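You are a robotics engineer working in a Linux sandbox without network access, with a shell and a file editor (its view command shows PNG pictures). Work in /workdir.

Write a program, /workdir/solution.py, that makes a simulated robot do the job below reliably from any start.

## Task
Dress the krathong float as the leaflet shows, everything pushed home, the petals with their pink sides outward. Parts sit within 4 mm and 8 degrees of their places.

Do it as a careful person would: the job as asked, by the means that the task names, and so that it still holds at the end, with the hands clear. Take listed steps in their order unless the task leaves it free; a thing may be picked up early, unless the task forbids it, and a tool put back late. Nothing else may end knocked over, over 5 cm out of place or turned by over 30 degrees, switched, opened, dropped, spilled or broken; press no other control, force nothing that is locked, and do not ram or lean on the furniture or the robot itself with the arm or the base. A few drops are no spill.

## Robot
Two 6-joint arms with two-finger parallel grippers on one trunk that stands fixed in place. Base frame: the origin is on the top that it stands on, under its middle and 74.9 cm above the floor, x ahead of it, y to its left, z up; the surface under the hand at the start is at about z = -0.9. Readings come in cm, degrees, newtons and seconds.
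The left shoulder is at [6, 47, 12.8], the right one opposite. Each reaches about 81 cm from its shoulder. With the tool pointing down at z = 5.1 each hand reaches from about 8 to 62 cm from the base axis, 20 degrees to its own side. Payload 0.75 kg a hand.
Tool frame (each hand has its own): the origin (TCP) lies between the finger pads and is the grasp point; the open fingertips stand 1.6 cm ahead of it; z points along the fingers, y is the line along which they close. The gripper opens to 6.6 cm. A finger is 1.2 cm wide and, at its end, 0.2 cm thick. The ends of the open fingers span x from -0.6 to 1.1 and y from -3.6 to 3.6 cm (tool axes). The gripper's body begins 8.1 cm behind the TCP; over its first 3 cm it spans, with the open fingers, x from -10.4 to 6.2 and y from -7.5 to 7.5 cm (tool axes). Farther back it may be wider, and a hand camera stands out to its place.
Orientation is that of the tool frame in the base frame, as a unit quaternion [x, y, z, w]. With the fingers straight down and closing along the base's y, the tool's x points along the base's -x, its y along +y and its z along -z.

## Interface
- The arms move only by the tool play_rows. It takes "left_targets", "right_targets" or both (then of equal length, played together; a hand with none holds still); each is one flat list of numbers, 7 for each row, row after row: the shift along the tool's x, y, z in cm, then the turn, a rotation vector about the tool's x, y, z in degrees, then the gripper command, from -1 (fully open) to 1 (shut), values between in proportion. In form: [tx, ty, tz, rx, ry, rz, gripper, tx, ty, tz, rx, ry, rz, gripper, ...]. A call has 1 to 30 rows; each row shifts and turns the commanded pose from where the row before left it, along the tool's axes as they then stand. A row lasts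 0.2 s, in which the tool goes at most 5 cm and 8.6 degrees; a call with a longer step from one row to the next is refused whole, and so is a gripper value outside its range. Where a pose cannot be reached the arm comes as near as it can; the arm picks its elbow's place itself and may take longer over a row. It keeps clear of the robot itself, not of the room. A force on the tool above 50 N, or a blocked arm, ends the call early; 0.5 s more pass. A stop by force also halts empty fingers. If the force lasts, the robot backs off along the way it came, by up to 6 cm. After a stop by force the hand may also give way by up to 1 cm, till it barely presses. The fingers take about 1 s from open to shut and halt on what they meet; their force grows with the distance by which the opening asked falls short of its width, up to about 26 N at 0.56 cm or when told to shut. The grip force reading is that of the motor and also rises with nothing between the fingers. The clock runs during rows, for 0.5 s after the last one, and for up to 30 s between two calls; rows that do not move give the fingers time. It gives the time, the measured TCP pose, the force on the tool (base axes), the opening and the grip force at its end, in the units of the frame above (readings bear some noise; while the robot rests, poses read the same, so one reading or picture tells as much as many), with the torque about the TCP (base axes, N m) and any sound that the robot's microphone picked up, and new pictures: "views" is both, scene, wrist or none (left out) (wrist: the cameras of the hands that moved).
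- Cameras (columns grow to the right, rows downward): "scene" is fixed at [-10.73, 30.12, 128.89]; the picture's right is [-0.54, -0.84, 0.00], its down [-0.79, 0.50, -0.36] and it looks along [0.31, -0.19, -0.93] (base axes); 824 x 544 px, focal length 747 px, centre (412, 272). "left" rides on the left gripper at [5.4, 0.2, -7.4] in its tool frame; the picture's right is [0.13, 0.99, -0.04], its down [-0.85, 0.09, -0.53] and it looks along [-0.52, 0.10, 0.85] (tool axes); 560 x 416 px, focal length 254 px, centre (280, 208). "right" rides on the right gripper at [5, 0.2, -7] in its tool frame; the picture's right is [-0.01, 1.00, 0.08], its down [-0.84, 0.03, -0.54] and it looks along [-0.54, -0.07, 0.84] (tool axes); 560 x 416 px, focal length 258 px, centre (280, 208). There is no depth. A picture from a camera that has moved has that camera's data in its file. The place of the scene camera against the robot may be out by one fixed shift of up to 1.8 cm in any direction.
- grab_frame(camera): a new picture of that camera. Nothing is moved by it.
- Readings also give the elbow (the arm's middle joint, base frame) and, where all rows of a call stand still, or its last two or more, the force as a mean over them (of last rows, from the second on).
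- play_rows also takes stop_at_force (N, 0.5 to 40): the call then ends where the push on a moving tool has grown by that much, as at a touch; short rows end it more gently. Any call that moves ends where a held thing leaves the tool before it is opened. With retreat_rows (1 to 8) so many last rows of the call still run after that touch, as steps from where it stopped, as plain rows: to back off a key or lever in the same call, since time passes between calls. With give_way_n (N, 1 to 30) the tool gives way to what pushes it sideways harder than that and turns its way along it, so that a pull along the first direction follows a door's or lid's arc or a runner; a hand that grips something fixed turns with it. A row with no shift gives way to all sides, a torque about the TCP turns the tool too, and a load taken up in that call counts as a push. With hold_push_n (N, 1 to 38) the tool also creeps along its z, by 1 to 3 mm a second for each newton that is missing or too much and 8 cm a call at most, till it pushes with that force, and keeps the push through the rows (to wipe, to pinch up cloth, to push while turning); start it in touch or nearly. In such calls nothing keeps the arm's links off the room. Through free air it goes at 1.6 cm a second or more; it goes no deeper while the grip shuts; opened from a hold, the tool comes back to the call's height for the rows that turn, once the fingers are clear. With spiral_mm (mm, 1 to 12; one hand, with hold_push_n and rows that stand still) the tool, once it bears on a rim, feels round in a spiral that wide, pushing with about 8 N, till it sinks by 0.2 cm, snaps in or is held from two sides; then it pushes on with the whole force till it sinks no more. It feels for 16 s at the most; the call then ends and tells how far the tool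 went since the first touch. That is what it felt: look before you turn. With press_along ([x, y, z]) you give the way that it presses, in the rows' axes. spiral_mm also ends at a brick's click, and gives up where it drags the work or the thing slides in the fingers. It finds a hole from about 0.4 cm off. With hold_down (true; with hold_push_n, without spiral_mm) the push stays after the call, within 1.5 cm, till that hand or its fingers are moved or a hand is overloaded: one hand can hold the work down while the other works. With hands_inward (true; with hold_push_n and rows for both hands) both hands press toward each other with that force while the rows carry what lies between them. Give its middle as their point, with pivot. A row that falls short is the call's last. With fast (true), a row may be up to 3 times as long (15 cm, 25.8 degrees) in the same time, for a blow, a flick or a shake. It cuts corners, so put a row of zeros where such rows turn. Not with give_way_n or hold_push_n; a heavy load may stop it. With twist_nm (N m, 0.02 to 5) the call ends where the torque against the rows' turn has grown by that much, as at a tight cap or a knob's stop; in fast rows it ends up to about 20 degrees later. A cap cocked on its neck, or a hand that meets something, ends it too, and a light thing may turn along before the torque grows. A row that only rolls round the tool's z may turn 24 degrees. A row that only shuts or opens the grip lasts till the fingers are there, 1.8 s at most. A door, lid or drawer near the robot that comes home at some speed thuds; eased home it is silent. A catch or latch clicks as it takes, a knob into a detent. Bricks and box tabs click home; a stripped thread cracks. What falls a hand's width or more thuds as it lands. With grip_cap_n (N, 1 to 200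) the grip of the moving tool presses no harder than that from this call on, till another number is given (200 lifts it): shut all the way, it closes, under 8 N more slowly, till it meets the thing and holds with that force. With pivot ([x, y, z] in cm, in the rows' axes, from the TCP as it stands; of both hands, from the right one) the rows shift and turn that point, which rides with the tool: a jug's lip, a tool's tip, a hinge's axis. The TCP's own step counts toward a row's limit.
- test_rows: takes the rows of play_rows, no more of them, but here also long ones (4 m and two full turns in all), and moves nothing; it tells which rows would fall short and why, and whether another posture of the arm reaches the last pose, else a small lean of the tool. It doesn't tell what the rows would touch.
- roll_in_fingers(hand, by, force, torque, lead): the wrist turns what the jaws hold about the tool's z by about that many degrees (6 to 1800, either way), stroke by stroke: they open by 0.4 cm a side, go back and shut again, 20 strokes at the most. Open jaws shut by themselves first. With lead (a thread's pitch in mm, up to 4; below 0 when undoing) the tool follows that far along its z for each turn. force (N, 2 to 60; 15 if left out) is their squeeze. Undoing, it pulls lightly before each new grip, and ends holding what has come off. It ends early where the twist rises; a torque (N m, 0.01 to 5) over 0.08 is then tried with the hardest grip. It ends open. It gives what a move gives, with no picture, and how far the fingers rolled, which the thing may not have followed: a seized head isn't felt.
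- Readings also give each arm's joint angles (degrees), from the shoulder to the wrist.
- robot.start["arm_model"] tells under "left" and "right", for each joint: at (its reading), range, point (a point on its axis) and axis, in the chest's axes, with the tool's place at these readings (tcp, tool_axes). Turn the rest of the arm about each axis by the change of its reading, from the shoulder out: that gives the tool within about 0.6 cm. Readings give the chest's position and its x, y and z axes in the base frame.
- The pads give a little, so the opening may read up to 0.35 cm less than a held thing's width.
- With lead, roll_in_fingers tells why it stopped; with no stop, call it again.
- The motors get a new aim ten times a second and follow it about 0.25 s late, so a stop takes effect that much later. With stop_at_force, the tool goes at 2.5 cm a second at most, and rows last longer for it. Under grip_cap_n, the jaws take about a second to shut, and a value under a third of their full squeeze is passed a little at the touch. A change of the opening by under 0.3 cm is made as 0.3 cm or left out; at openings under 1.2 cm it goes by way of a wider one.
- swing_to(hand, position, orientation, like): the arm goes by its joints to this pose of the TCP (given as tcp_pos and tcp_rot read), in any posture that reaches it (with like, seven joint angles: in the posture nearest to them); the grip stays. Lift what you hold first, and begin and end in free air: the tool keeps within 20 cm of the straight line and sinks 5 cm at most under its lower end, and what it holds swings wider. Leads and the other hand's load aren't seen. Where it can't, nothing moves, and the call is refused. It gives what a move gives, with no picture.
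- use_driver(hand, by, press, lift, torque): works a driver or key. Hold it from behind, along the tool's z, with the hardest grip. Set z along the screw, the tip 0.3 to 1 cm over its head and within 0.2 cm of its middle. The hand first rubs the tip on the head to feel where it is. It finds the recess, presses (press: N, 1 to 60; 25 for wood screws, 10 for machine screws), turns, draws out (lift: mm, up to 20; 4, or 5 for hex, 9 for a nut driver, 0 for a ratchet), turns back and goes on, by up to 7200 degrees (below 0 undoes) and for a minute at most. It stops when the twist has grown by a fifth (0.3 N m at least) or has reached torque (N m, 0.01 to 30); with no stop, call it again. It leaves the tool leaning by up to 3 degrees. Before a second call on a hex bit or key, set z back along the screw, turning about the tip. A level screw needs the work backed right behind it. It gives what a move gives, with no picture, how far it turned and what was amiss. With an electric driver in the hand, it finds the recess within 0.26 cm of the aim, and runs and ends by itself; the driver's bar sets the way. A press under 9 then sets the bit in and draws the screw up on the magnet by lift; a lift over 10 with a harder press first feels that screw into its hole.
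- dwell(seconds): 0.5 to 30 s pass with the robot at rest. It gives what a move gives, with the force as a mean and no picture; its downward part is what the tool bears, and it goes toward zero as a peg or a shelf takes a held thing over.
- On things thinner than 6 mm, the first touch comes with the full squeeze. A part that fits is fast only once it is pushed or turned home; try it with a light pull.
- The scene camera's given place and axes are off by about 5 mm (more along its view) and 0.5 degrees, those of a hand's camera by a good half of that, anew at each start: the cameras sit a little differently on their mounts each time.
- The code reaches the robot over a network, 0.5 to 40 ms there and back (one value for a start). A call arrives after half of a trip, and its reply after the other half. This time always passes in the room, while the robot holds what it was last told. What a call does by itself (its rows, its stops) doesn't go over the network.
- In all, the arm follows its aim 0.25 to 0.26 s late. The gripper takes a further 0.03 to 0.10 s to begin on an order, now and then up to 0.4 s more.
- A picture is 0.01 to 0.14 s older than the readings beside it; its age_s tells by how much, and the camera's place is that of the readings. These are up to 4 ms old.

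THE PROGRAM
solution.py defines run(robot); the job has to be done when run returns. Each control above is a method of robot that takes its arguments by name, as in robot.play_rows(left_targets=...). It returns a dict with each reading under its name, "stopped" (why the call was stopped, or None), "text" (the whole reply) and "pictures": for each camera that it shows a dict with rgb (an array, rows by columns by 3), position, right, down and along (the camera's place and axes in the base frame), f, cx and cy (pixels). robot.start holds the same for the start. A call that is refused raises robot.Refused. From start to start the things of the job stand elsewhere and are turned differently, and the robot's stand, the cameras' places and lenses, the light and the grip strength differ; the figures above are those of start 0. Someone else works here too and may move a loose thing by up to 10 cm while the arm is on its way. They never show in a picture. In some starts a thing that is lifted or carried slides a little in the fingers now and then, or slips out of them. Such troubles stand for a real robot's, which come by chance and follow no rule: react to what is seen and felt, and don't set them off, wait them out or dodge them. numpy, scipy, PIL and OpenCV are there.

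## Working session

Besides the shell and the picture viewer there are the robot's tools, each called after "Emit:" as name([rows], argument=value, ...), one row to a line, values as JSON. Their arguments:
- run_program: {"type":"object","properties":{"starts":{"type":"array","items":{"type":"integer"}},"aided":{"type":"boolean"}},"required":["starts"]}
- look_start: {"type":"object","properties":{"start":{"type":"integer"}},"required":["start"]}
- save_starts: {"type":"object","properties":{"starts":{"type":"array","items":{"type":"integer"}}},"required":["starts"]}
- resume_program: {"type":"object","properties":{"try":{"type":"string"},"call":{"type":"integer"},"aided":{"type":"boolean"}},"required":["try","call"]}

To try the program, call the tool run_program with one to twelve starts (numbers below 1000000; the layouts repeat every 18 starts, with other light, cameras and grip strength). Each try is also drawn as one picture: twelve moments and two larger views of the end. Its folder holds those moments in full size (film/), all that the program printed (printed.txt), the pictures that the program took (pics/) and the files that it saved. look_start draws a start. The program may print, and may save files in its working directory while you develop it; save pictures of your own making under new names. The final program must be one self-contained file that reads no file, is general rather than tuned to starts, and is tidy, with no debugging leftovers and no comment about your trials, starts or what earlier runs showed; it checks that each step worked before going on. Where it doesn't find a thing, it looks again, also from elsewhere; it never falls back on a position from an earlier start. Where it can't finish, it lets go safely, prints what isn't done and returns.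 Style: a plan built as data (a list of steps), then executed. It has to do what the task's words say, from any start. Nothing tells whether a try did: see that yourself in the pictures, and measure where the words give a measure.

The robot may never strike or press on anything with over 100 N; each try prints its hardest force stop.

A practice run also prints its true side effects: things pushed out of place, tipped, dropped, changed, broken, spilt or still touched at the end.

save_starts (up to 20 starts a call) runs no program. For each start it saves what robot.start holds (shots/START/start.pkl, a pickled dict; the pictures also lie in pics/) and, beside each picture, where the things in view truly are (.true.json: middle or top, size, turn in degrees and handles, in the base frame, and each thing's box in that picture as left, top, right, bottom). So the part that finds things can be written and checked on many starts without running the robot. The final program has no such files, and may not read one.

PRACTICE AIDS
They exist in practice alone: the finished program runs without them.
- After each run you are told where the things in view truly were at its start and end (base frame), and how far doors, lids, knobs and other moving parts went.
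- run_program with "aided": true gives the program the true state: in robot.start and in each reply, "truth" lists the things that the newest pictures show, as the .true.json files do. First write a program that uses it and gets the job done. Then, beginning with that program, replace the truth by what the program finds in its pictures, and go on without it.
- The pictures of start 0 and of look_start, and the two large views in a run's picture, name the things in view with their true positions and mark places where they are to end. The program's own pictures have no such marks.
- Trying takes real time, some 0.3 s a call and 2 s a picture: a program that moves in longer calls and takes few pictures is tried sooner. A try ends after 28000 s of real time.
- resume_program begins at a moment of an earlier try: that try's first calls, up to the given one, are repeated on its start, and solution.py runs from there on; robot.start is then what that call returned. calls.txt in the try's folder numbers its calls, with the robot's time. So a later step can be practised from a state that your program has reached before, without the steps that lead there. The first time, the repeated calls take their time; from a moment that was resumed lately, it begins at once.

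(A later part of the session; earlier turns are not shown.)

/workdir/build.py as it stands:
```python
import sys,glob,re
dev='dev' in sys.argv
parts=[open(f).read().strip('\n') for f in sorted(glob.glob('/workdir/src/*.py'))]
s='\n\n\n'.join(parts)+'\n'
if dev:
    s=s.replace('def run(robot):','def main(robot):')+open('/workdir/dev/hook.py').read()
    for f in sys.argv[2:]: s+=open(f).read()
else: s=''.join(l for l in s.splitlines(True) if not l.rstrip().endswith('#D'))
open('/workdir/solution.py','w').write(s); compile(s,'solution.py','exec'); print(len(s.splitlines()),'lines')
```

View /workdir/runs/014_start0/film.png

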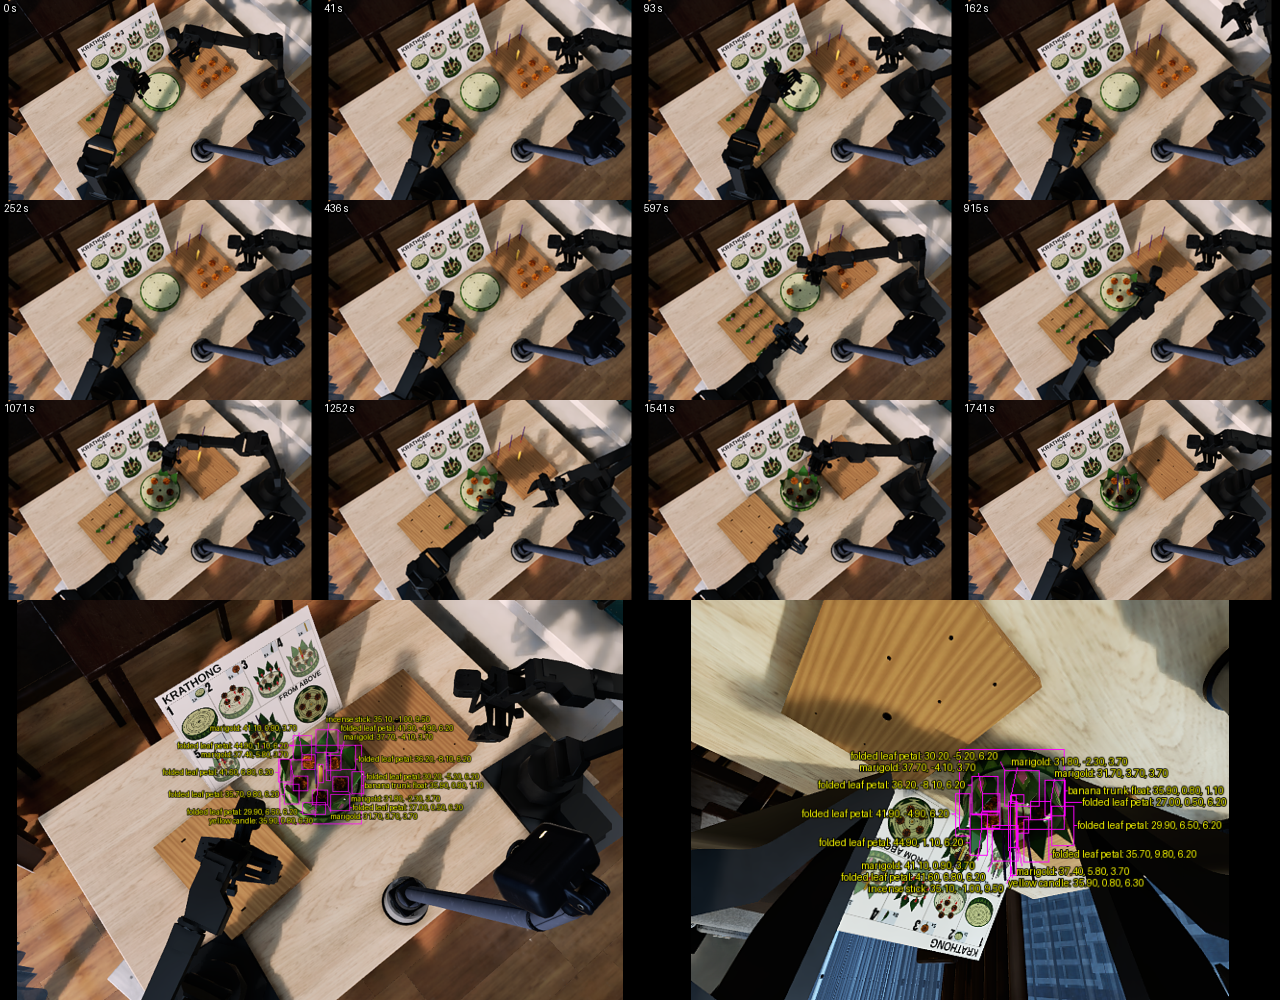

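```bash
cd /workdir && wc -l src/*.py dev/*.py build.py && cat src/10_base.py src/15_shapes.py
```

```text
   191 src/10_base.py
   161 src/15_shapes.py
   244 src/20_arm.py
    85 src/25_outline.py
   128 src/30_float.py
   160 src/40_room.py
   123 src/50_find.py
   118 src/55_plan.py
   338 src/60_job.py
    10 dev/a1.py
    11 dev/a10.py
    10 dev/a11.py
    13 dev/a12.py
    10 dev/a13.py
     6 dev/a14.py
    24 dev/a15.py
     9 dev/a16.py
     7 dev/a17.py
    18 dev/a18.py
    44 dev/a2.py
    25 dev/a3.py
    33 dev/a4.py
    10 dev/a5.py
     7 dev/a6.py
     9 dev/a7.py
    22 dev/a8.py
    21 dev/a9.py
     7 dev/b1.py
    51 dev/b10.py
    55 dev/b11.py
    11 dev/b12.py
    39 dev/b13.py
    19 dev/b14.py
    25 dev/b15.py
    16 dev/b16.py
     8 dev/b2.py
    11 dev/b3.py
    25 dev/b4.py
    13 dev/b5.py
    51 dev/b6.py
    13 dev/b7.py
    31 dev/b8.py
    15 dev/b9.py
    16 dev/c1.py
    14 dev/c2.py
    41 dev/common.py
    24 dev/e1.py
    20 dev/e2.py
    25 dev/e3.py
    33 dev/e4.py
    41 dev/e5.py
    22 dev/e6.py
    66 dev/e7.py
    46 dev/e8.py
     6 dev/ed.py
     8 dev/events.py
   100 dev/fake.py
    45 dev/fl.py
    35 dev/hook.py
    30 dev/kin.py
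    28 dev/off.py
    41 dev/probe_lib.py
    22 dev/rec.py
    18 dev/show.py
    19 dev/view.py
     9 build.py
  2936 total
"""Dress a krathong float: marigolds, petals, candle and incense, in the leaflet's order.

Lengths are in cm and angles in radians unless a name says otherwise.
"""
import copy
import heapq
import itertools
from dataclasses import dataclass
from functools import lru_cache

import cv2
import numpy as np
from scipy.optimize import least_squares
from scipy.spatial import ConvexHull
from scipy.spatial.distance import cdist
from scipy.spatial.transform import Rotation

HANDS = ("left", "right")
OTHER = {"left": "right", "right": "left"}
JOINTS = [0, 1, 3, 4, 5, 6]
DEG = np.pi / 180
UP = np.array([0.0, 0.0, 1.0])
WRIST = np.array([0.0, 0.0, -20.0])  # in the tool frame
PAD = np.array([0.25, 0.0, 0.7])  # the middle of the pads, in the tool frame


class Trouble(Exception):
    """A step did not work out."""


# ---------------------------------------------------------------- poses

def rot(v):
    """Rotation matrix of a rotation vector."""
    return cv2.Rodrigues(np.asarray(v, float))[0]


def rotvec(R):
    return cv2.Rodrigues(R)[0].ravel()


def pose(p=(0, 0, 0), R=None):
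    T = np.eye(4)
    T[:3, 3] = p
    if R is not None:
        T[:3, :3] = R
    return T


def flat_pose(x, y, z, yaw):
    return pose((x, y, z), rot(UP * yaw))


def inv(T):
    return pose(-T[:3, :3].T @ T[:3, 3], T[:3, :3].T)


def apply(T, points):
    return np.asarray(points, float) @ T[:3, :3].T + T[:3, 3]


def raised(T, height):
    return pose(UP * height) @ T


def backed(T, way):
    return T @ pose(-UP * way)


def bearing(v):
    return np.arctan2(v[1], v[0])


def yaw_of(T):
    return bearing(T[:, 0])


def wrap(angle):
    return (angle + np.pi) % (2 * np.pi) - np.pi


def unit(v):
    return v / np.linalg.norm(v, axis=-1, keepdims=True)


def between(A, B, t):
    turn = rot(t * rotvec(A[:3, :3].T @ B[:3, :3]))
    return pose(A[:3, 3] + t * (B[:3, 3] - A[:3, 3]), A[:3, :3] @ turn)


def gap(A, B):
    """Distance and angle between two poses."""
    return np.linalg.norm(A[:3, 3] - B[:3, 3]), np.linalg.norm(rotvec(A[:3, :3].T @ B[:3, :3]))


def tool_axes(heading, lean=0.0, roll=0.0):
    """Fingers down, swung by lean toward the heading, then rolled about themselves."""
    return rot(UP * heading) @ rot([0, -lean, 0]) @ np.diag([-1.0, 1.0, -1.0]) @ rot(UP * roll)


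def ring(radius, count):
    a = np.arange(count) * 2 * np.pi / count
    return radius * np.c_[np.cos(a), np.sin(a), 0 * a]


# ---------------------------------------------------------------- kinematics

class Chain:
    """One arm's joints, from the model that the robot gives."""

    def __init__(self, model, chest):
        self.at = np.array(model["at"])[JOINTS] * DEG
        self.limits = np.array(model["range"])[JOINTS] * DEG
        self.points = np.array(model["point"])[JOINTS] + chest
        self.axes = unit(np.array(model["axis"])[JOINTS])
        axes = Rotation.from_matrix(np.array(model["tool_axes"]).T).as_matrix()
        self.tool = pose(np.array(model["tcp"]) + chest, axes)
        self.shoulder = self.points[1]

    def bent(self, errors):
        """This chain with each joint's zero turned and its seat shifted and tilted, a row of seven for each."""
        chain, W = copy.deepcopy(self), np.eye(4)
        for i, (point, axis, error) in enumerate(zip(self.points, self.axes, errors)):
            W = W @ pose(point + error[1:4], rot(error[4:]) @ rot(axis * error[0])) @ pose(-point)
            chain.points[i], chain.axes[i] = apply(W, point), W[:3, :3] @ axis
        chain.tool = W @ self.tool
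        return chain

    def frames(self, q):
        """Tool pose, and a point and the axis of each joint."""
        R, t = np.eye(3), np.zeros(3)
        points, axes = np.empty((6, 3)), np.empty((6, 3))
        for i in range(6):
            points[i], axes[i] = R @ self.points[i] + t, R @ self.axes[i]
            R = R @ rot(self.axes[i] * (q[i] - self.at[i]))
            t = points[i] - R @ self.points[i]
        return pose(t, R) @ self.tool, points, axes

    def forward(self, q):
        return self.frames(q)[0]

    def jacobian(self, q, point=(0, 0, 0)):
        T, points, axes = self.frames(q)
        return T, np.vstack([np.cross(axes, apply(T, point) - points).T, axes.T])

    def heading(self, p):
        return bearing(p - self.shoulder)

    def seed(self, T):
        """Joint angles near the usual elbow-up posture for a tool pose."""
        q = np.array([0, 15, 85, 0, 65, 0]) * DEG
        turn = wrap(self.heading(apply(T, WRIST)) - self.heading(self.points[4]))
        q[0] = self.at[0] + turn * self.axes[0][2]
        S, _, axes = self.frames(q)
        D = S[:3, :3].T @ T[:3, :3]
        q[5] = np.arctan2(D[1, 0] - D[0, 1], D[0, 0] + D[1, 1]) * np.sign(axes[5] @ S[:3, 2])
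        return q

    def stretch(self, T):
        """How far the wrist is from the shoulder at a tool pose."""
        return np.linalg.norm(apply(T, WRIST) - self.shoulder)

    def inverse(self, T, near=None):
        """Joint angles for a tool pose, or None where it is out of reach."""
        if self.stretch(T) > 59:
            return None
        q = self.seed(T) if near is None else np.array(near)
        for _ in range(25):
            S, J = self.jacobian(q)
            miss = np.r_[T[:3, 3] - S[:3, 3], 20 * rotvec(T[:3, :3] @ S[:3, :3].T)]
            if np.abs(miss).max() < 2e-3:
                q[5] = wrap(q[5]) if near is None else q[5]
                margin = (10 if near is None else 3) * DEG
                inside = np.all(q > self.limits[:, 0] + margin) and np.all(q < self.limits[:, 1] - margin)
                return q if inside and q[4] > 7 * DEG + margin else None
            J[3:] *= 20
            step = np.linalg.solve(J.T @ J + 0.05 * np.eye(6), J.T @ miss)
            q += step * min(1.0, 0.5 / np.abs(step).max())
        return None

    def line(self, q, goal):
        """Joint angles along the straight way from a posture to a tool pose, or None where it can't be gone."""
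        T = self.forward(q)
        length, angle = gap(T, goal)
        count = int(max(length / 2.0, angle / (6 * DEG))) + 1
        path = [q]
        for i in range(count):
            path.append(self.inverse(between(T, goal, (i + 1) / count), path[-1]))
            if path[-1] is None or np.abs(path[-1] - path[-2]).max() > 30 * DEG:
                return None
        return path[1:]

# ---------------------------------------------------------------- shapes

# Each colour as the logs of red and of blue over green, overdrawn so that paler views still lean to it.
TINTS = {"green": (-1.3, -1.3), "orange": (1.5, -1.0), "yellow": (0.15, -2.0), "pink": (1.0, 0.6),
         "purple": (0.9, 1.3), "red": (1.5, 0.1), "tan": (0.45, -1.4)}


class Solid:
    """A convex piece of one colour."""

    def __init__(self, corners, tint=None):
        self.corners, self.tint = np.asarray(corners, float), tint
        hull = ConvexHull(self.corners)
        self.faces = hull.equations
        self.planes = np.unique(self.faces.round(5), axis=0)
        self.sides = np.c_[np.repeat(np.arange(len(self.faces)), 3), hull.neighbors.ravel()]
        self.edges = self.corners[hull.simplices[:, [1, 2, 2, 0, 0, 1]].reshape(-1, 2)]
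        self.middle = self.corners.mean(0)
        self.radius = np.linalg.norm(self.corners - self.middle, axis=1).max()

    def scaled(self, scale):
        return Solid(self.corners * scale, self.tint)

    def hit(self, eye, points):
        """Where the ray from the eye through each point enters the piece: 1 at the point, inf for nowhere."""
        rate = (points - eye) @ self.planes[:, :3].T + 1e-9
        t = -(self.planes[:, :3] @ eye + self.planes[:, 3]) / rate
        enter, leave = np.where(rate < 0, t, -np.inf).max(1), np.where(rate > 0, t, np.inf).min(1)
        return np.where((enter < leave) & (leave > 0), enter, np.inf)

    def outline(self, eye, spacing):
        """Points of the outline, so many radians apart, their outward normals and the piece's width there."""
        front = self.faces[:, :3] @ eye + self.faces[:, 3] > 0
        a, b = self.edges[front[self.sides[:, 0]] & ~front[self.sides[:, 1]]].transpose(1, 0, 2)
        ends = np.r_[0, np.cumsum(np.linalg.norm(unit(a - eye) - unit(b - eye), axis=1))]
        at = np.interp(np.arange(spacing / 2, ends[-1], spacing), ends, np.arange(len(ends)))
        a, b = a[at.astype(int)], b[at.astype(int)]
        points = a + (at % 1)[:, None] * (b - a)
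        normals = unit(np.cross(b - a, points - eye))
        normals *= np.sign(np.sum(normals * (points - self.middle), axis=1))[:, None]
        steps = np.array([0.1, 0.2, 0.3, 0.45, 0.7, 1.0])
        inside = points[:, None] - normals[:, None] * steps[:, None]
        covered = np.isfinite(self.hit(eye, inside.reshape(-1, 3))).reshape(-1, len(steps))
        return points, normals, (covered * steps).max(1, initial=0) + 0.05

    def skin(self, spacing):
        """Points along the edges."""
        a, b = self.edges.transpose(1, 0, 2)
        t = np.linspace(0, 1, int(4 * self.radius / spacing) + 2)[:, None, None]
        points = np.vstack([self.corners, (a + t * (b - a)).reshape(-1, 3)])
        return points[np.unique((points / spacing).round(), axis=0, return_index=True)[1]]


def turned(tint, *rings, count=12):
    """A round piece from (height, radius) pairs."""
    return Solid(np.vstack([ring(radius, count) + UP * height for height, radius in rings]), tint)


def mirrored(tint, *corners):
    """A piece from the corners on its +y side."""
    return Solid([(x, side * y, z) for x, y, z in corners for side in (1, -1)], tint)


def box(xs, ys, zs):
    return Solid(list(itertools.product(xs, ys, zs)))


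def distances(placed, points):
    """How far each point is at the least from the nearest of the (solid, pose) pairs; below 0 inside."""
    planes = np.vstack([solid.planes @ inv(T) for solid, T in placed]).astype(np.float32)
    firsts = np.cumsum([len(solid.planes) for solid, _ in placed[:-1]], dtype=int)
    heights = planes[:, :3] @ points.T.astype(np.float32) + planes[:, 3:]
    return np.min([block.max(0) for block in np.split(heights, firsts)], axis=0)


# The hand in its tool frame: a finger with its pad on y = 0, then rail, motor, two cameras and wrist.
FINGER = np.array([(x, y, z) for z, xs, ys in [(1.65, (-0.35, 0.85), (0, 0.35)), (-4.5, (-2.3, 2.5), (0.45, 2.6)),
                                                 (-7.0, (-2.5, 2.7), (0.45, 2.6))] for x in xs for y in ys])
FINGERS = {side: Solid(FINGER * [1, side, 1]) for side in (1, -1)}
HAND = [box((-3.6, 3.3), (-7.6, 7.6), (-10, -7)), box((-2.6, 2.6), (-2.6, 2.6), (-16, -10)),
        box((4.2, 6.3), (-0.8, 1.4), (-9.2, -7)), box((-11.6, -3.5), (-2.4, 2.4), (-13.4, -9.5)),
        turned(None, (-15, 3.5), (-19, 5), (-24, 4), count=8)]
HAND_SKIN = np.vstack([solid.skin(3.0) for solid in HAND] + [solid.corners for solid in HAND])
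TRUNK = Solid(np.vstack([ring(5.5, 10) + (3, 0, -2), ring(5.5, 10) + (3, 0, 5), ring(4, 10) + (-10, 0, 45)]))


def finger_solids(tool, width):
    return [(finger, tool @ pose((0, side * width / 2, 0))) for side, finger in FINGERS.items()]


def hand_corners(tool, width):
    return np.vstack([apply(tool, HAND_SKIN)] + [apply(T, solid.corners) for solid, T in finger_solids(tool, width)])


def room_to_points(tool, width, points):
    """The room between the hand and each point; all but the fingers count with a margin."""
    rooms = np.full(len(points), 5.0)
    near = np.linalg.norm(points - apply(tool, (-2, 0, -7)), axis=1) < 16
    rooms[near] = np.minimum(distances(finger_solids(tool, width), points[near]),
                             distances([(solid, tool) for solid in HAND], points[near]) - 0.5)
    return rooms


def room_to_walls(tool, width, walls):
    rooms = distances(walls, hand_corners(tool, width))
    return min(rooms[:len(HAND_SKIN)].min() - 0.7, rooms.min())


# ---------------------------------------------------------------- the kit

# The kit's shapes at full size; its true size is measured on the float.
FLOAT_RADIUS, FLOAT_HEIGHT, RACK_HEIGHT, DEPTH = 10.0, 4.0, 2.6, 2.03
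HOLES = np.vstack([np.zeros((1, 3)), ring(8.6, 8), ring(5.2, 5), ring(2.3, 3)])
HOLE_KINDS = ["candle"] + ["petal"] * 8 + ["marigold"] * 5 + ["incense"] * 3
HOLE_AREAS = np.array([1.14] + [0.43] * 8 + [0.13] * 5 + [0.06] * 3)
ORDER = ("marigold", "petal", "candle", "incense")

# A part's frame starts at its tip, with z along it and x toward a petal's pink side.
PETAL_FOLD = [(-0.4, 2.17, 6.26), (-0.19, 2.17, 6.26), (0.45, 0, 6.26)]
SHAPES = {
    "marigold": [turned("orange", *[(3.8 + 1.5 * np.sin(a), 1.65 * np.cos(a)) for a in np.linspace(-1.3, 1.3, 6)]),
                 turned("green", (2.0, 0.33), (2.75, 0.6), count=8),
                 turned("tan", (0, 0.03), (0.42, 0.18), (2.1, 0.18), count=8)],
    "petal": [mirrored("green", (-0.4, 1.9, 2), (-0.19, 1.9, 2), (0.45, 0.6, 2), (-0.4, 2.75, 4.15),
                       (-0.19, 2.75, 4.15), (0.46, 1.2, 3.8), *PETAL_FOLD),
              mirrored("green", *PETAL_FOLD, (1.03, 0.1, 9.7), (1.27, 0.1, 9.7)),
              mirrored("pink", *[(x, y, z) for x in (0.47, 0.5) for y, z in [(0.47, 2), (0.85, 3.57), (0, 5.2)]]),
              mirrored("tan", *[(x, 0.54, z) for x in (-0.17, 0.17) for z in (0, 2.05)])],
    "candle": [turned("yellow", (0, 0.52), (0.18, 0.61), (9.3, 0.61), (9.95, 0.15))],
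    "incense": [turned("purple", (5.23, 0.21), (17.05, 0.21), count=8),
                turned("red", (0, 0.03), (0.35, 0.125), (5.23, 0.125), count=8)],
}
# Thickness between the pads, grip force in N, and the heights at which the colour is looked for.
TRAITS = {"marigold": (3.2, 10, (3.8,)), "petal": (0.9, 22, (5.8, 6.6, 7.4)),
          "candle": (1.2, 20, (3, 4.5, 6, 7.5, 9)), "incense": (0.45, 20, (6, 7.5, 9, 10.5, 12, 14, 16))}
# Where the pads go (x and z), the tilt of the faces there, and the fingers' leans with their drawbacks.
GRIPS = {"marigold": [(0, 3.85, 0, {25: 0, 35: 0.1, 45: 0.5})],
         "petal": [(0.05, 4.6, 0, {35: 0, 45: 0.3}),
                   (0.33, 7.2, 20, {-8: 1.0, 0: 0.7, 8: 0.5, 16: 0.4, 25: 0.4, 35: 0.4, 45: 0.6})],
         "candle": [(0, 7.8, 0, {20: 0.1, 30: 0, 40: 0.3})],
         "incense": [(0, 11.5, 0, {20: 0.1, 30: 0, 40: 0.3}), (0, 14, 0, {20: 0.6, 30: 0.6, 40: 0.8})]}


class Kind:
    """One kind of part at the kit's true size."""

    def __init__(self, name, scale):
        self.name, self.round = name, name != "petal"
        self.holes = [i for i, kind in enumerate(HOLE_KINDS) if kind == name]
        self.solids = [solid.scaled(scale) for solid in SHAPES[name]]
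        self.skin = np.vstack([solid.skin(0.8) for solid in self.solids])
        self.length = max(solid.corners[:, 2].max() for solid in self.solids) + 0.4
        self.skin = np.vstack([self.skin, [*self.skin[self.skin[:, 2].argmax(), :2], self.length]])
        thickness, self.force, heights = TRAITS[name]
        self.thickness, self.core = thickness * scale, np.array(heights) * scale
        self.opening = self.thickness + 1.2
        self.grips = [(pose((x * scale, 0, z * scale), rot([0, tilt * DEG, 0]) @ tool_axes(side * 90 * DEG, lean * DEG))
                       @ pose(-PAD), drawback)
                      for x, z, tilt, leans in GRIPS[name] for lean, drawback in leans.items()
                      for side in ((0,) if self.round else (1, -1))]
```

```bash
cd /workdir && cat src/20_arm.py src/25_outline.py
```

```text
# ---------------------------------------------------------------- cameras

def camera_pose(picture):
    axes = np.c_[picture["right"], picture["down"], picture["along"]]
    return pose(picture["position"], Rotation.from_matrix(axes).as_matrix())


class Shot:
    """A hand camera's picture with the readings that go with it."""

    def __init__(self, arm, picture):
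        self.arm, self.q, self.rgb, self.maps = arm, arm.q, np.asarray(picture["rgb"]), {}
        self.centre = np.array([picture["cx"], picture["cy"]]) - 0.5
        self.rest = inv(arm.model.forward(self.q)) @ camera_pose(picture) @ inv(arm.mount)
        self.fingers = finger_solids(arm.tool, arm.width) + finger_solids(arm.partner.tool, arm.partner.width)
        self.place()

    def place(self):
        """Put the camera where the arm's calibration says that it truly was."""
        self.tool = self.arm.chain.forward(self.q) @ self.rest
        self.camera, self.f = self.tool @ self.arm.lens, self.arm.f

    @property
    def eye(self):
        return self.camera[:3, 3]

    def project(self, points):
        local = apply(inv(self.camera), points)
        return local[..., :2] / np.maximum(local[..., 2:], 0.5) * self.f + self.centre

    def rays(self, pixels):
        flat = (np.asarray(pixels, float) - self.centre) / self.f
        return np.concatenate([flat, np.ones_like(flat[..., :1])], -1) @ self.camera[:3, :3].T

    def on_level(self, pixels, z):
        rays = self.rays(pixels)
        return self.eye + rays * ((z - self.eye[2]) / np.minimum(rays[..., 2:], -1e-3))

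    def shows(self, pixels, margin=0):
        return np.all(np.abs(pixels - self.centre) < self.centre - margin, axis=-1)

    def sample(self, tint, pixels):
        """How near the colour at these pixels (rows by columns by 2) is to a tint; without one, the colour itself."""
        if tint not in self.maps:
            image = cv2.GaussianBlur(self.rgb.astype(np.float32), (0, 0), 0.6) + 10
            if tint:
                r, g, b = cv2.split(np.log(image))
                image = -np.hypot(1.6 * (r - g - TINTS[tint][0]), b - g - TINTS[tint][1])
            self.maps[tint] = image
        return cv2.remap(self.maps[tint], pixels.astype(np.float32), None, cv2.INTER_LINEAR,
                         borderMode=cv2.BORDER_REPLICATE)

    def sees(self, points, blinds=()):
        """Which points lie in the picture and behind neither a finger nor one of the (solid, pose) pairs."""
        seen = self.shows(self.project(points), 4) & ((points - self.eye) @ self.camera[:3, 2] > 2)
        ways = unit(points - self.eye)
        for solid, T in [*self.fingers, *blinds]:
            near = seen & (np.linalg.norm(np.cross(ways, apply(T, solid.middle) - self.eye), axis=1) < solid.radius)
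            if near.any():
                seen[near] = solid.hit(apply(inv(T), self.eye), apply(inv(T), points[near])) > 1
        return seen


# ---------------------------------------------------------------- arms

class Arm:
    """Moves one arm in true poses, making up for its joints' errors and friction."""

    OPEN = 6.6

    def __init__(self, robot, hand):
        start = robot.start
        self.robot, self.hand, self.partner = robot, hand, None
        self.model = Chain(start["arm_model"][hand], np.array(start["chest position"]))
        self.side = np.sign(self.model.shoulder[1])
        self.sag = np.array([0, 1, 0.4, 0, 0, 0]) * DEG  # joint minus aim, without friction
        self.grip = -1.0
        self.kind = self.hold = None  # what it holds, and that part's pose in the tool frame
        self.note(start)
        self.aim = self.q
        self.focal = start["pictures"][hand]["f"]
        self.mount = inv(self.model.forward(self.q)) @ camera_pose(start["pictures"][hand])
        self.assume(np.zeros(49))

    def assume(self, errors):
        """Take these as the errors of the joints, of the camera's seat and of its focal length."""
        self.errors = errors
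        self.chain = self.model.bent(errors[:42].reshape(6, 7))
        self.lens = self.mount @ pose(errors[42:45], rot(errors[45:48]))
        self.f = self.focal * (1 + errors[48])

    def note(self, reply):
        """Take in a reply's readings; the tool's pose adds digits to the joint angles."""
        h = self.hand
        self.width = reply[h + "_grip_width"]
        self.force = np.array(reply[h + "_contact_force"])  #D
        q = np.array(reply[h + "_joint angles"])[JOINTS] * DEG
        T, J = self.model.jacobian(q)
        turn = rotvec(Rotation.from_quat(reply[h + "_tcp_rot"]).as_matrix() @ T[:3, :3].T)
        self.q = q + damped_step(J, np.r_[reply[h + "_tcp_pos"] - T[:3, 3], turn], 12, 15)

    @property
    def tool(self):
        return self.chain.forward(self.q)

    def view(self, target, heading, lean, roll, distance):
        """The tool pose that has a target so far from the camera, and ahead of the fingertips in its picture."""
        R = tool_axes(heading, lean, roll)
        eye = target - R @ self.lens[:3, :3] @ unit(np.array([0, -0.25, 1])) * distance
        return pose(eye - R @ self.lens[:3, 3], R)

    def look(self):
        return Shot(self, self.play([], still=2, views="wrist")["pictures"][self.hand])

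    def resume(self):
        """Give the motors a known aim where the arm stands, since rows only count from the last one."""
        self.aim = self.q - self.sag
        T = self.model.forward(self.aim)
        try:
            self.note(self.robot.swing_to(
                hand=self.hand, position=T[:3, 3].tolist(), like=(np.insert(self.aim, 2, 0) / DEG).tolist(),
                orientation=Rotation.from_matrix(T[:3, :3]).as_quat().tolist()))
        except self.robot.Refused:
            self.aim = self.q

    def play(self, aims, still=0, views="none", **options):
        """Lead the motors' aim through these joint angles, one row each."""
        before = self.q
        aims = [self.aim, *aims]
        way = np.sign(aims[-1] - aims[max(len(aims) - 3, 0)])
        aims = aims[1:] + aims[-1:] * still
        for first in range(0, len(aims), 30):
            rows = []
            for q in aims[first:first + 30]:
                step = inv(self.model.forward(self.aim)) @ self.model.forward(q)
                rows += [*step[:3, 3], *(rotvec(step[:3, :3]) / DEG), self.grip]
                self.aim = q
            targets = {self.hand + "_targets": [float(v) for v in rows]}
            reply = self.robot.play_rows(views=views, **targets, **options)
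            self.note(reply)
            if reply["stopped"] or "out of reach" in reply["text"]:
                self.resume()
                raise Trouble("the %s hand was stopped" % self.hand)
        lag, band = self.q - self.aim, self.band(self.q)
        sliding = (self.q - before) * way > 0.1 * DEG
        self.sag = np.where(sliding, lag + way * band, np.clip(self.sag, lag - band, lag + band))
        return reply

    def load(self, q):
        """How far the arm is stretched out, 1 being usual."""
        wrist = self.chain.frames(q)[1][4]
        return (np.hypot(*(wrist - self.chain.shoulder)[:2]) + 10) / 52

    def band(self, q):
        """How far friction lets each joint trail its aim, either way."""
        return np.array([0.1, self.load(q), 0.2, 0.1, 0.08, 0.1]) * DEG

    def follow(self, path, pace=2.5):
        """Go through joint angles, aiming past them by what weight and friction hold back."""
        aims, last = [self.aim], self.q
        side = np.clip((self.aim - self.q + self.sag) / self.band(self.q), -1, 1)
        for q in path:
            side = np.clip(side + (q - last) / (0.2 * DEG), -1, 1)
            self.sag[1] *= self.load(q) / self.load(last)
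            goal, begin = q - self.sag + side * self.band(q), aims[-1]
            length, angle = gap(self.model.forward(begin), self.model.forward(goal))
            count = int(max(length / pace, angle / (6.5 * DEG), np.abs(goal - begin).max() / (7 * DEG))) + 1
            aims += [begin + (goal - begin) * (i + 1) / count for i in range(count)]
            last = q
        if path:
            self.play(aims[1:])

    def go(self, goal, pace=1.2):
        """Move the tool along a straight line."""
        path = self.chain.line(self.q, goal)
        if path is None:
            raise Trouble("the %s hand can't go there" % self.hand)
        self.follow(path, pace)

    def fingers(self, width, force=200):
        """Set the opening; at 0 the fingers shut with the given force."""
        grip = float(np.clip(1 - 2 * width / self.OPEN, -1, 1))
        if grip != self.grip:
            self.grip = grip
            self.play([], still=3, grip_cap_n=force)

    def offset(self, goal, point):
        """Where a tool point is against where it would be with the tool at the goal."""
        return apply(self.tool, point) - apply(goal, point)

    def creep(self, goal, point, rise, gain=0.8):
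        """One small step up or down that steers a tool point toward the goal's plumb line."""
        T, J = self.chain.jacobian(self.q, point)
        turn = rotvec(goal[:3, :3] @ T[:3, :3].T)
        turn *= gain * max(0.0, 1 - 0.7 * DEG / (np.linalg.norm(turn) + 1e-9))
        self.play([self.aim + damped_step(J, np.r_[-gain * self.offset(goal, point)[:2], rise, turn], 6, 1)])
        trace("creep", rise, self.offset(goal, point), self.force, self.width)  #D

    def lower(self, goal, point, height=0.0):
        """Come down in even steps till a tool point is so high above its goal."""
        for _ in range(12):
            left = self.offset(goal, point)[2] - height
            if left < 0.15:
                return
            self.creep(goal, point, -left / np.ceil(left / 0.65))

    def line_up(self, goal, point):
        """Bring a tool point to just above its goal, coming down afresh where it lands beside the plumb line."""
        for within in (0.07, 0.08, 0.1, np.inf):
            self.lower(goal, point, 0.35)
            if np.hypot(*self.offset(goal, point)[:2]) < within:
                return
            self.go(raised(goal, 3.5))
            self.go(raised(goal, 2.0))

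    def sink(self, goal, point, depth):
        """Push a tool point down from its goal till the arm gives way, then ease off; tells how deep it went."""
        give, sunk, sag = 0.0, -self.offset(goal, point)[2], self.sag.copy()
        while sunk < depth + 0.7 and give < (0.45 if sunk < 0.6 else 2.0 if sunk < depth - 0.4 else 0.6):
            before = sunk
            self.creep(goal, point, -0.35 if sunk < 0.6 else -0.5)
            sunk = -self.offset(goal, point)[2]
            give = max(0.0, give + (0.3 if before < 0.6 else 0.45) - (sunk - before))
            if before < 0.6 <= sunk:
                goal = pose(self.offset(goal, point) * [1, 1, 0]) @ goal
        self.creep(self.tool, point, give)
        self.sag = sag
        return sunk

    def draw(self, point, height):
        """Pull a tool point straight up."""
        start = self.tool
        for _ in range(16):
            if self.offset(start, point)[2] > height:
                return
            self.creep(start, point, 0.65)


def damped_step(J, miss, lever, damping):
    """The joint step that best makes up a miss of place and turn, turns counting with the lever."""
    weight = np.array([1, 1, 1, lever, lever, lever])
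    A = J * weight[:, None]
    return np.linalg.solve(A.T @ A + damping ** 2 * np.eye(6), A.T @ (miss * weight))

# ---------------------------------------------------------------- outlines

class Outline:
    """The outline of a thing at a pose, as far as one picture would show it."""

    def __init__(self, shot, solids, T, floor=-np.inf, blinds=(), spacing=2.5):
        eye = apply(inv(T), shot.eye)
        pieces = []
        for solid in solids:
            points, normals, widths = solid.outline(eye, spacing / shot.f)
            free = apply(T, points)[:, 2] > floor
            for other in solids:
                if other is not solid and other.tint == solid.tint:
                    free &= np.isinf(other.hit(eye, points + 0.04 * normals))
                elif other is not solid:
                    free &= other.hit(eye, points - 0.02 * normals) > 0.999
            pieces.append((points[free], normals[free], widths[free], np.full(free.sum(), solid.tint)))
        columns = [np.concatenate(column) for column in zip(*pieces)]
        seen = shot.sees(apply(T, columns[0]), blinds)
        self.shot, self.count = shot, int(seen.sum())
        self.points, normals, widths, self.tints = [column[seen] for column in columns]
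        outward = (shot.project(apply(T, self.points + 0.01 * normals)) - shot.project(apply(T, self.points))) * 100
        zoom = np.linalg.norm(outward, axis=1)
        self.normals, self.halves = unit(outward), zoom * widths / 2
        self.weights = spacing * 12 / zoom * np.where(self.points[:, 2] < 2.1, 3, 1) * (1 + np.abs(normals[:, 2]))

    def match(self, poses, reach=2.0):
        """For each pose and each point, from -1 to 1, how clearly the picture has the thing's edge there."""
        local = inv(self.shot.camera) @ poses
        points = (self.points @ local[:, :3, :3].transpose(0, 2, 1) + local[:, None, :3, 3]).astype(np.float32)
        pixels = points[..., :2] / np.maximum(points[..., 2:], 0.5) * self.shot.f + self.shot.centre
        inward, outward = np.minimum(reach, self.halves)[:, None] * self.normals, reach * self.normals
        contrast = np.empty(pixels.shape[:2], np.float32)
        for tint in set(self.tints):
            own = self.tints == tint
            at = pixels[:, own]
            contrast[:, own] = self.shot.sample(tint, at - inward[own]) - self.shot.sample(tint, at + outward[own])
        contrast /= np.abs(contrast) + 0.12
        span = reach - 1.2
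        pixels += np.maximum(span + 0.4 - self.halves, 0)[:, None] * self.normals
        a, b = (self.shot.sample(None, pixels + side * self.normals) for side in (-span, span))
        edge = np.abs(np.sqrt(a) - np.sqrt(b)) @ np.ones(3, np.float32)
        return 0.15 * contrast + (0.5 + 0.35 * contrast) * edge / (edge + np.where(self.tints == "tan", 1.2, 3))


def fit_pose(views, solids, T, spread, about=None, floor=-np.inf, blinds=(), runs=1):
    """The pose near T whose outline best fits the views, each a shot with the frame that T counts from.

    spread tells how far the pose may be off along and round the axes of the pose about.
    Also gives each view's outline match, point by point.
    """
    about = T if about is None else about
    rng = np.random.default_rng(0)

    def moved(x):
        steps = np.tile(np.eye(4), (len(x), 1, 1))
        steps[:, :3, 3] = x[:, :3] * spread[:3]
        steps[:, :3, :3] = Rotation.from_rotvec(x[:, 3:] * spread[3:]).as_matrix()
        return about @ steps @ (inv(about) @ T)

    def outlines(x, spacing):
        at = moved(x[None])[0]
        return [(Outline(shot, solids, frame @ at, floor, blinds, spacing), frame) for shot, frame in views]

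    def climb(best):
        cloud = np.eye(6)
        for reach, spacing, counts in [(4.0, 6, (900, 300, 300)), (2.8, 4, (300, 200)), (2.0, 2.5, (200,) * 7)]:
            shown = [(outline, frame) for outline, frame in outlines(best, spacing) if outline.count]
            for count in counts:
                x = np.vstack([best, best + rng.standard_normal((count, 6)) @ np.linalg.cholesky(cloud).T])
                poses = moved(x)
                cost = 0.5 * np.sum(x ** 2, axis=1)
                for outline, frame in shown:
                    cost -= outline.match(frame @ poses, reach) @ outline.weights
                elite = x[np.argsort(cost)[:24]]
                before, best = best, elite[:8].mean(0)
                cloud = np.cov(elite.T) * 1.2 + 0.3 * np.outer(best - before, best - before) + 1e-6 * np.eye(6)
            cloud *= 2
        return cost.min(), best

    best = min((climb(np.zeros(6)) for _ in range(runs)), key=lambda run: run[0])[1]
    found = moved(best[None])
    return found[0], [outline.match(frame @ found)[0] if outline.count else np.zeros(0)
                      for outline, frame in outlines(best, 2.5)]
```

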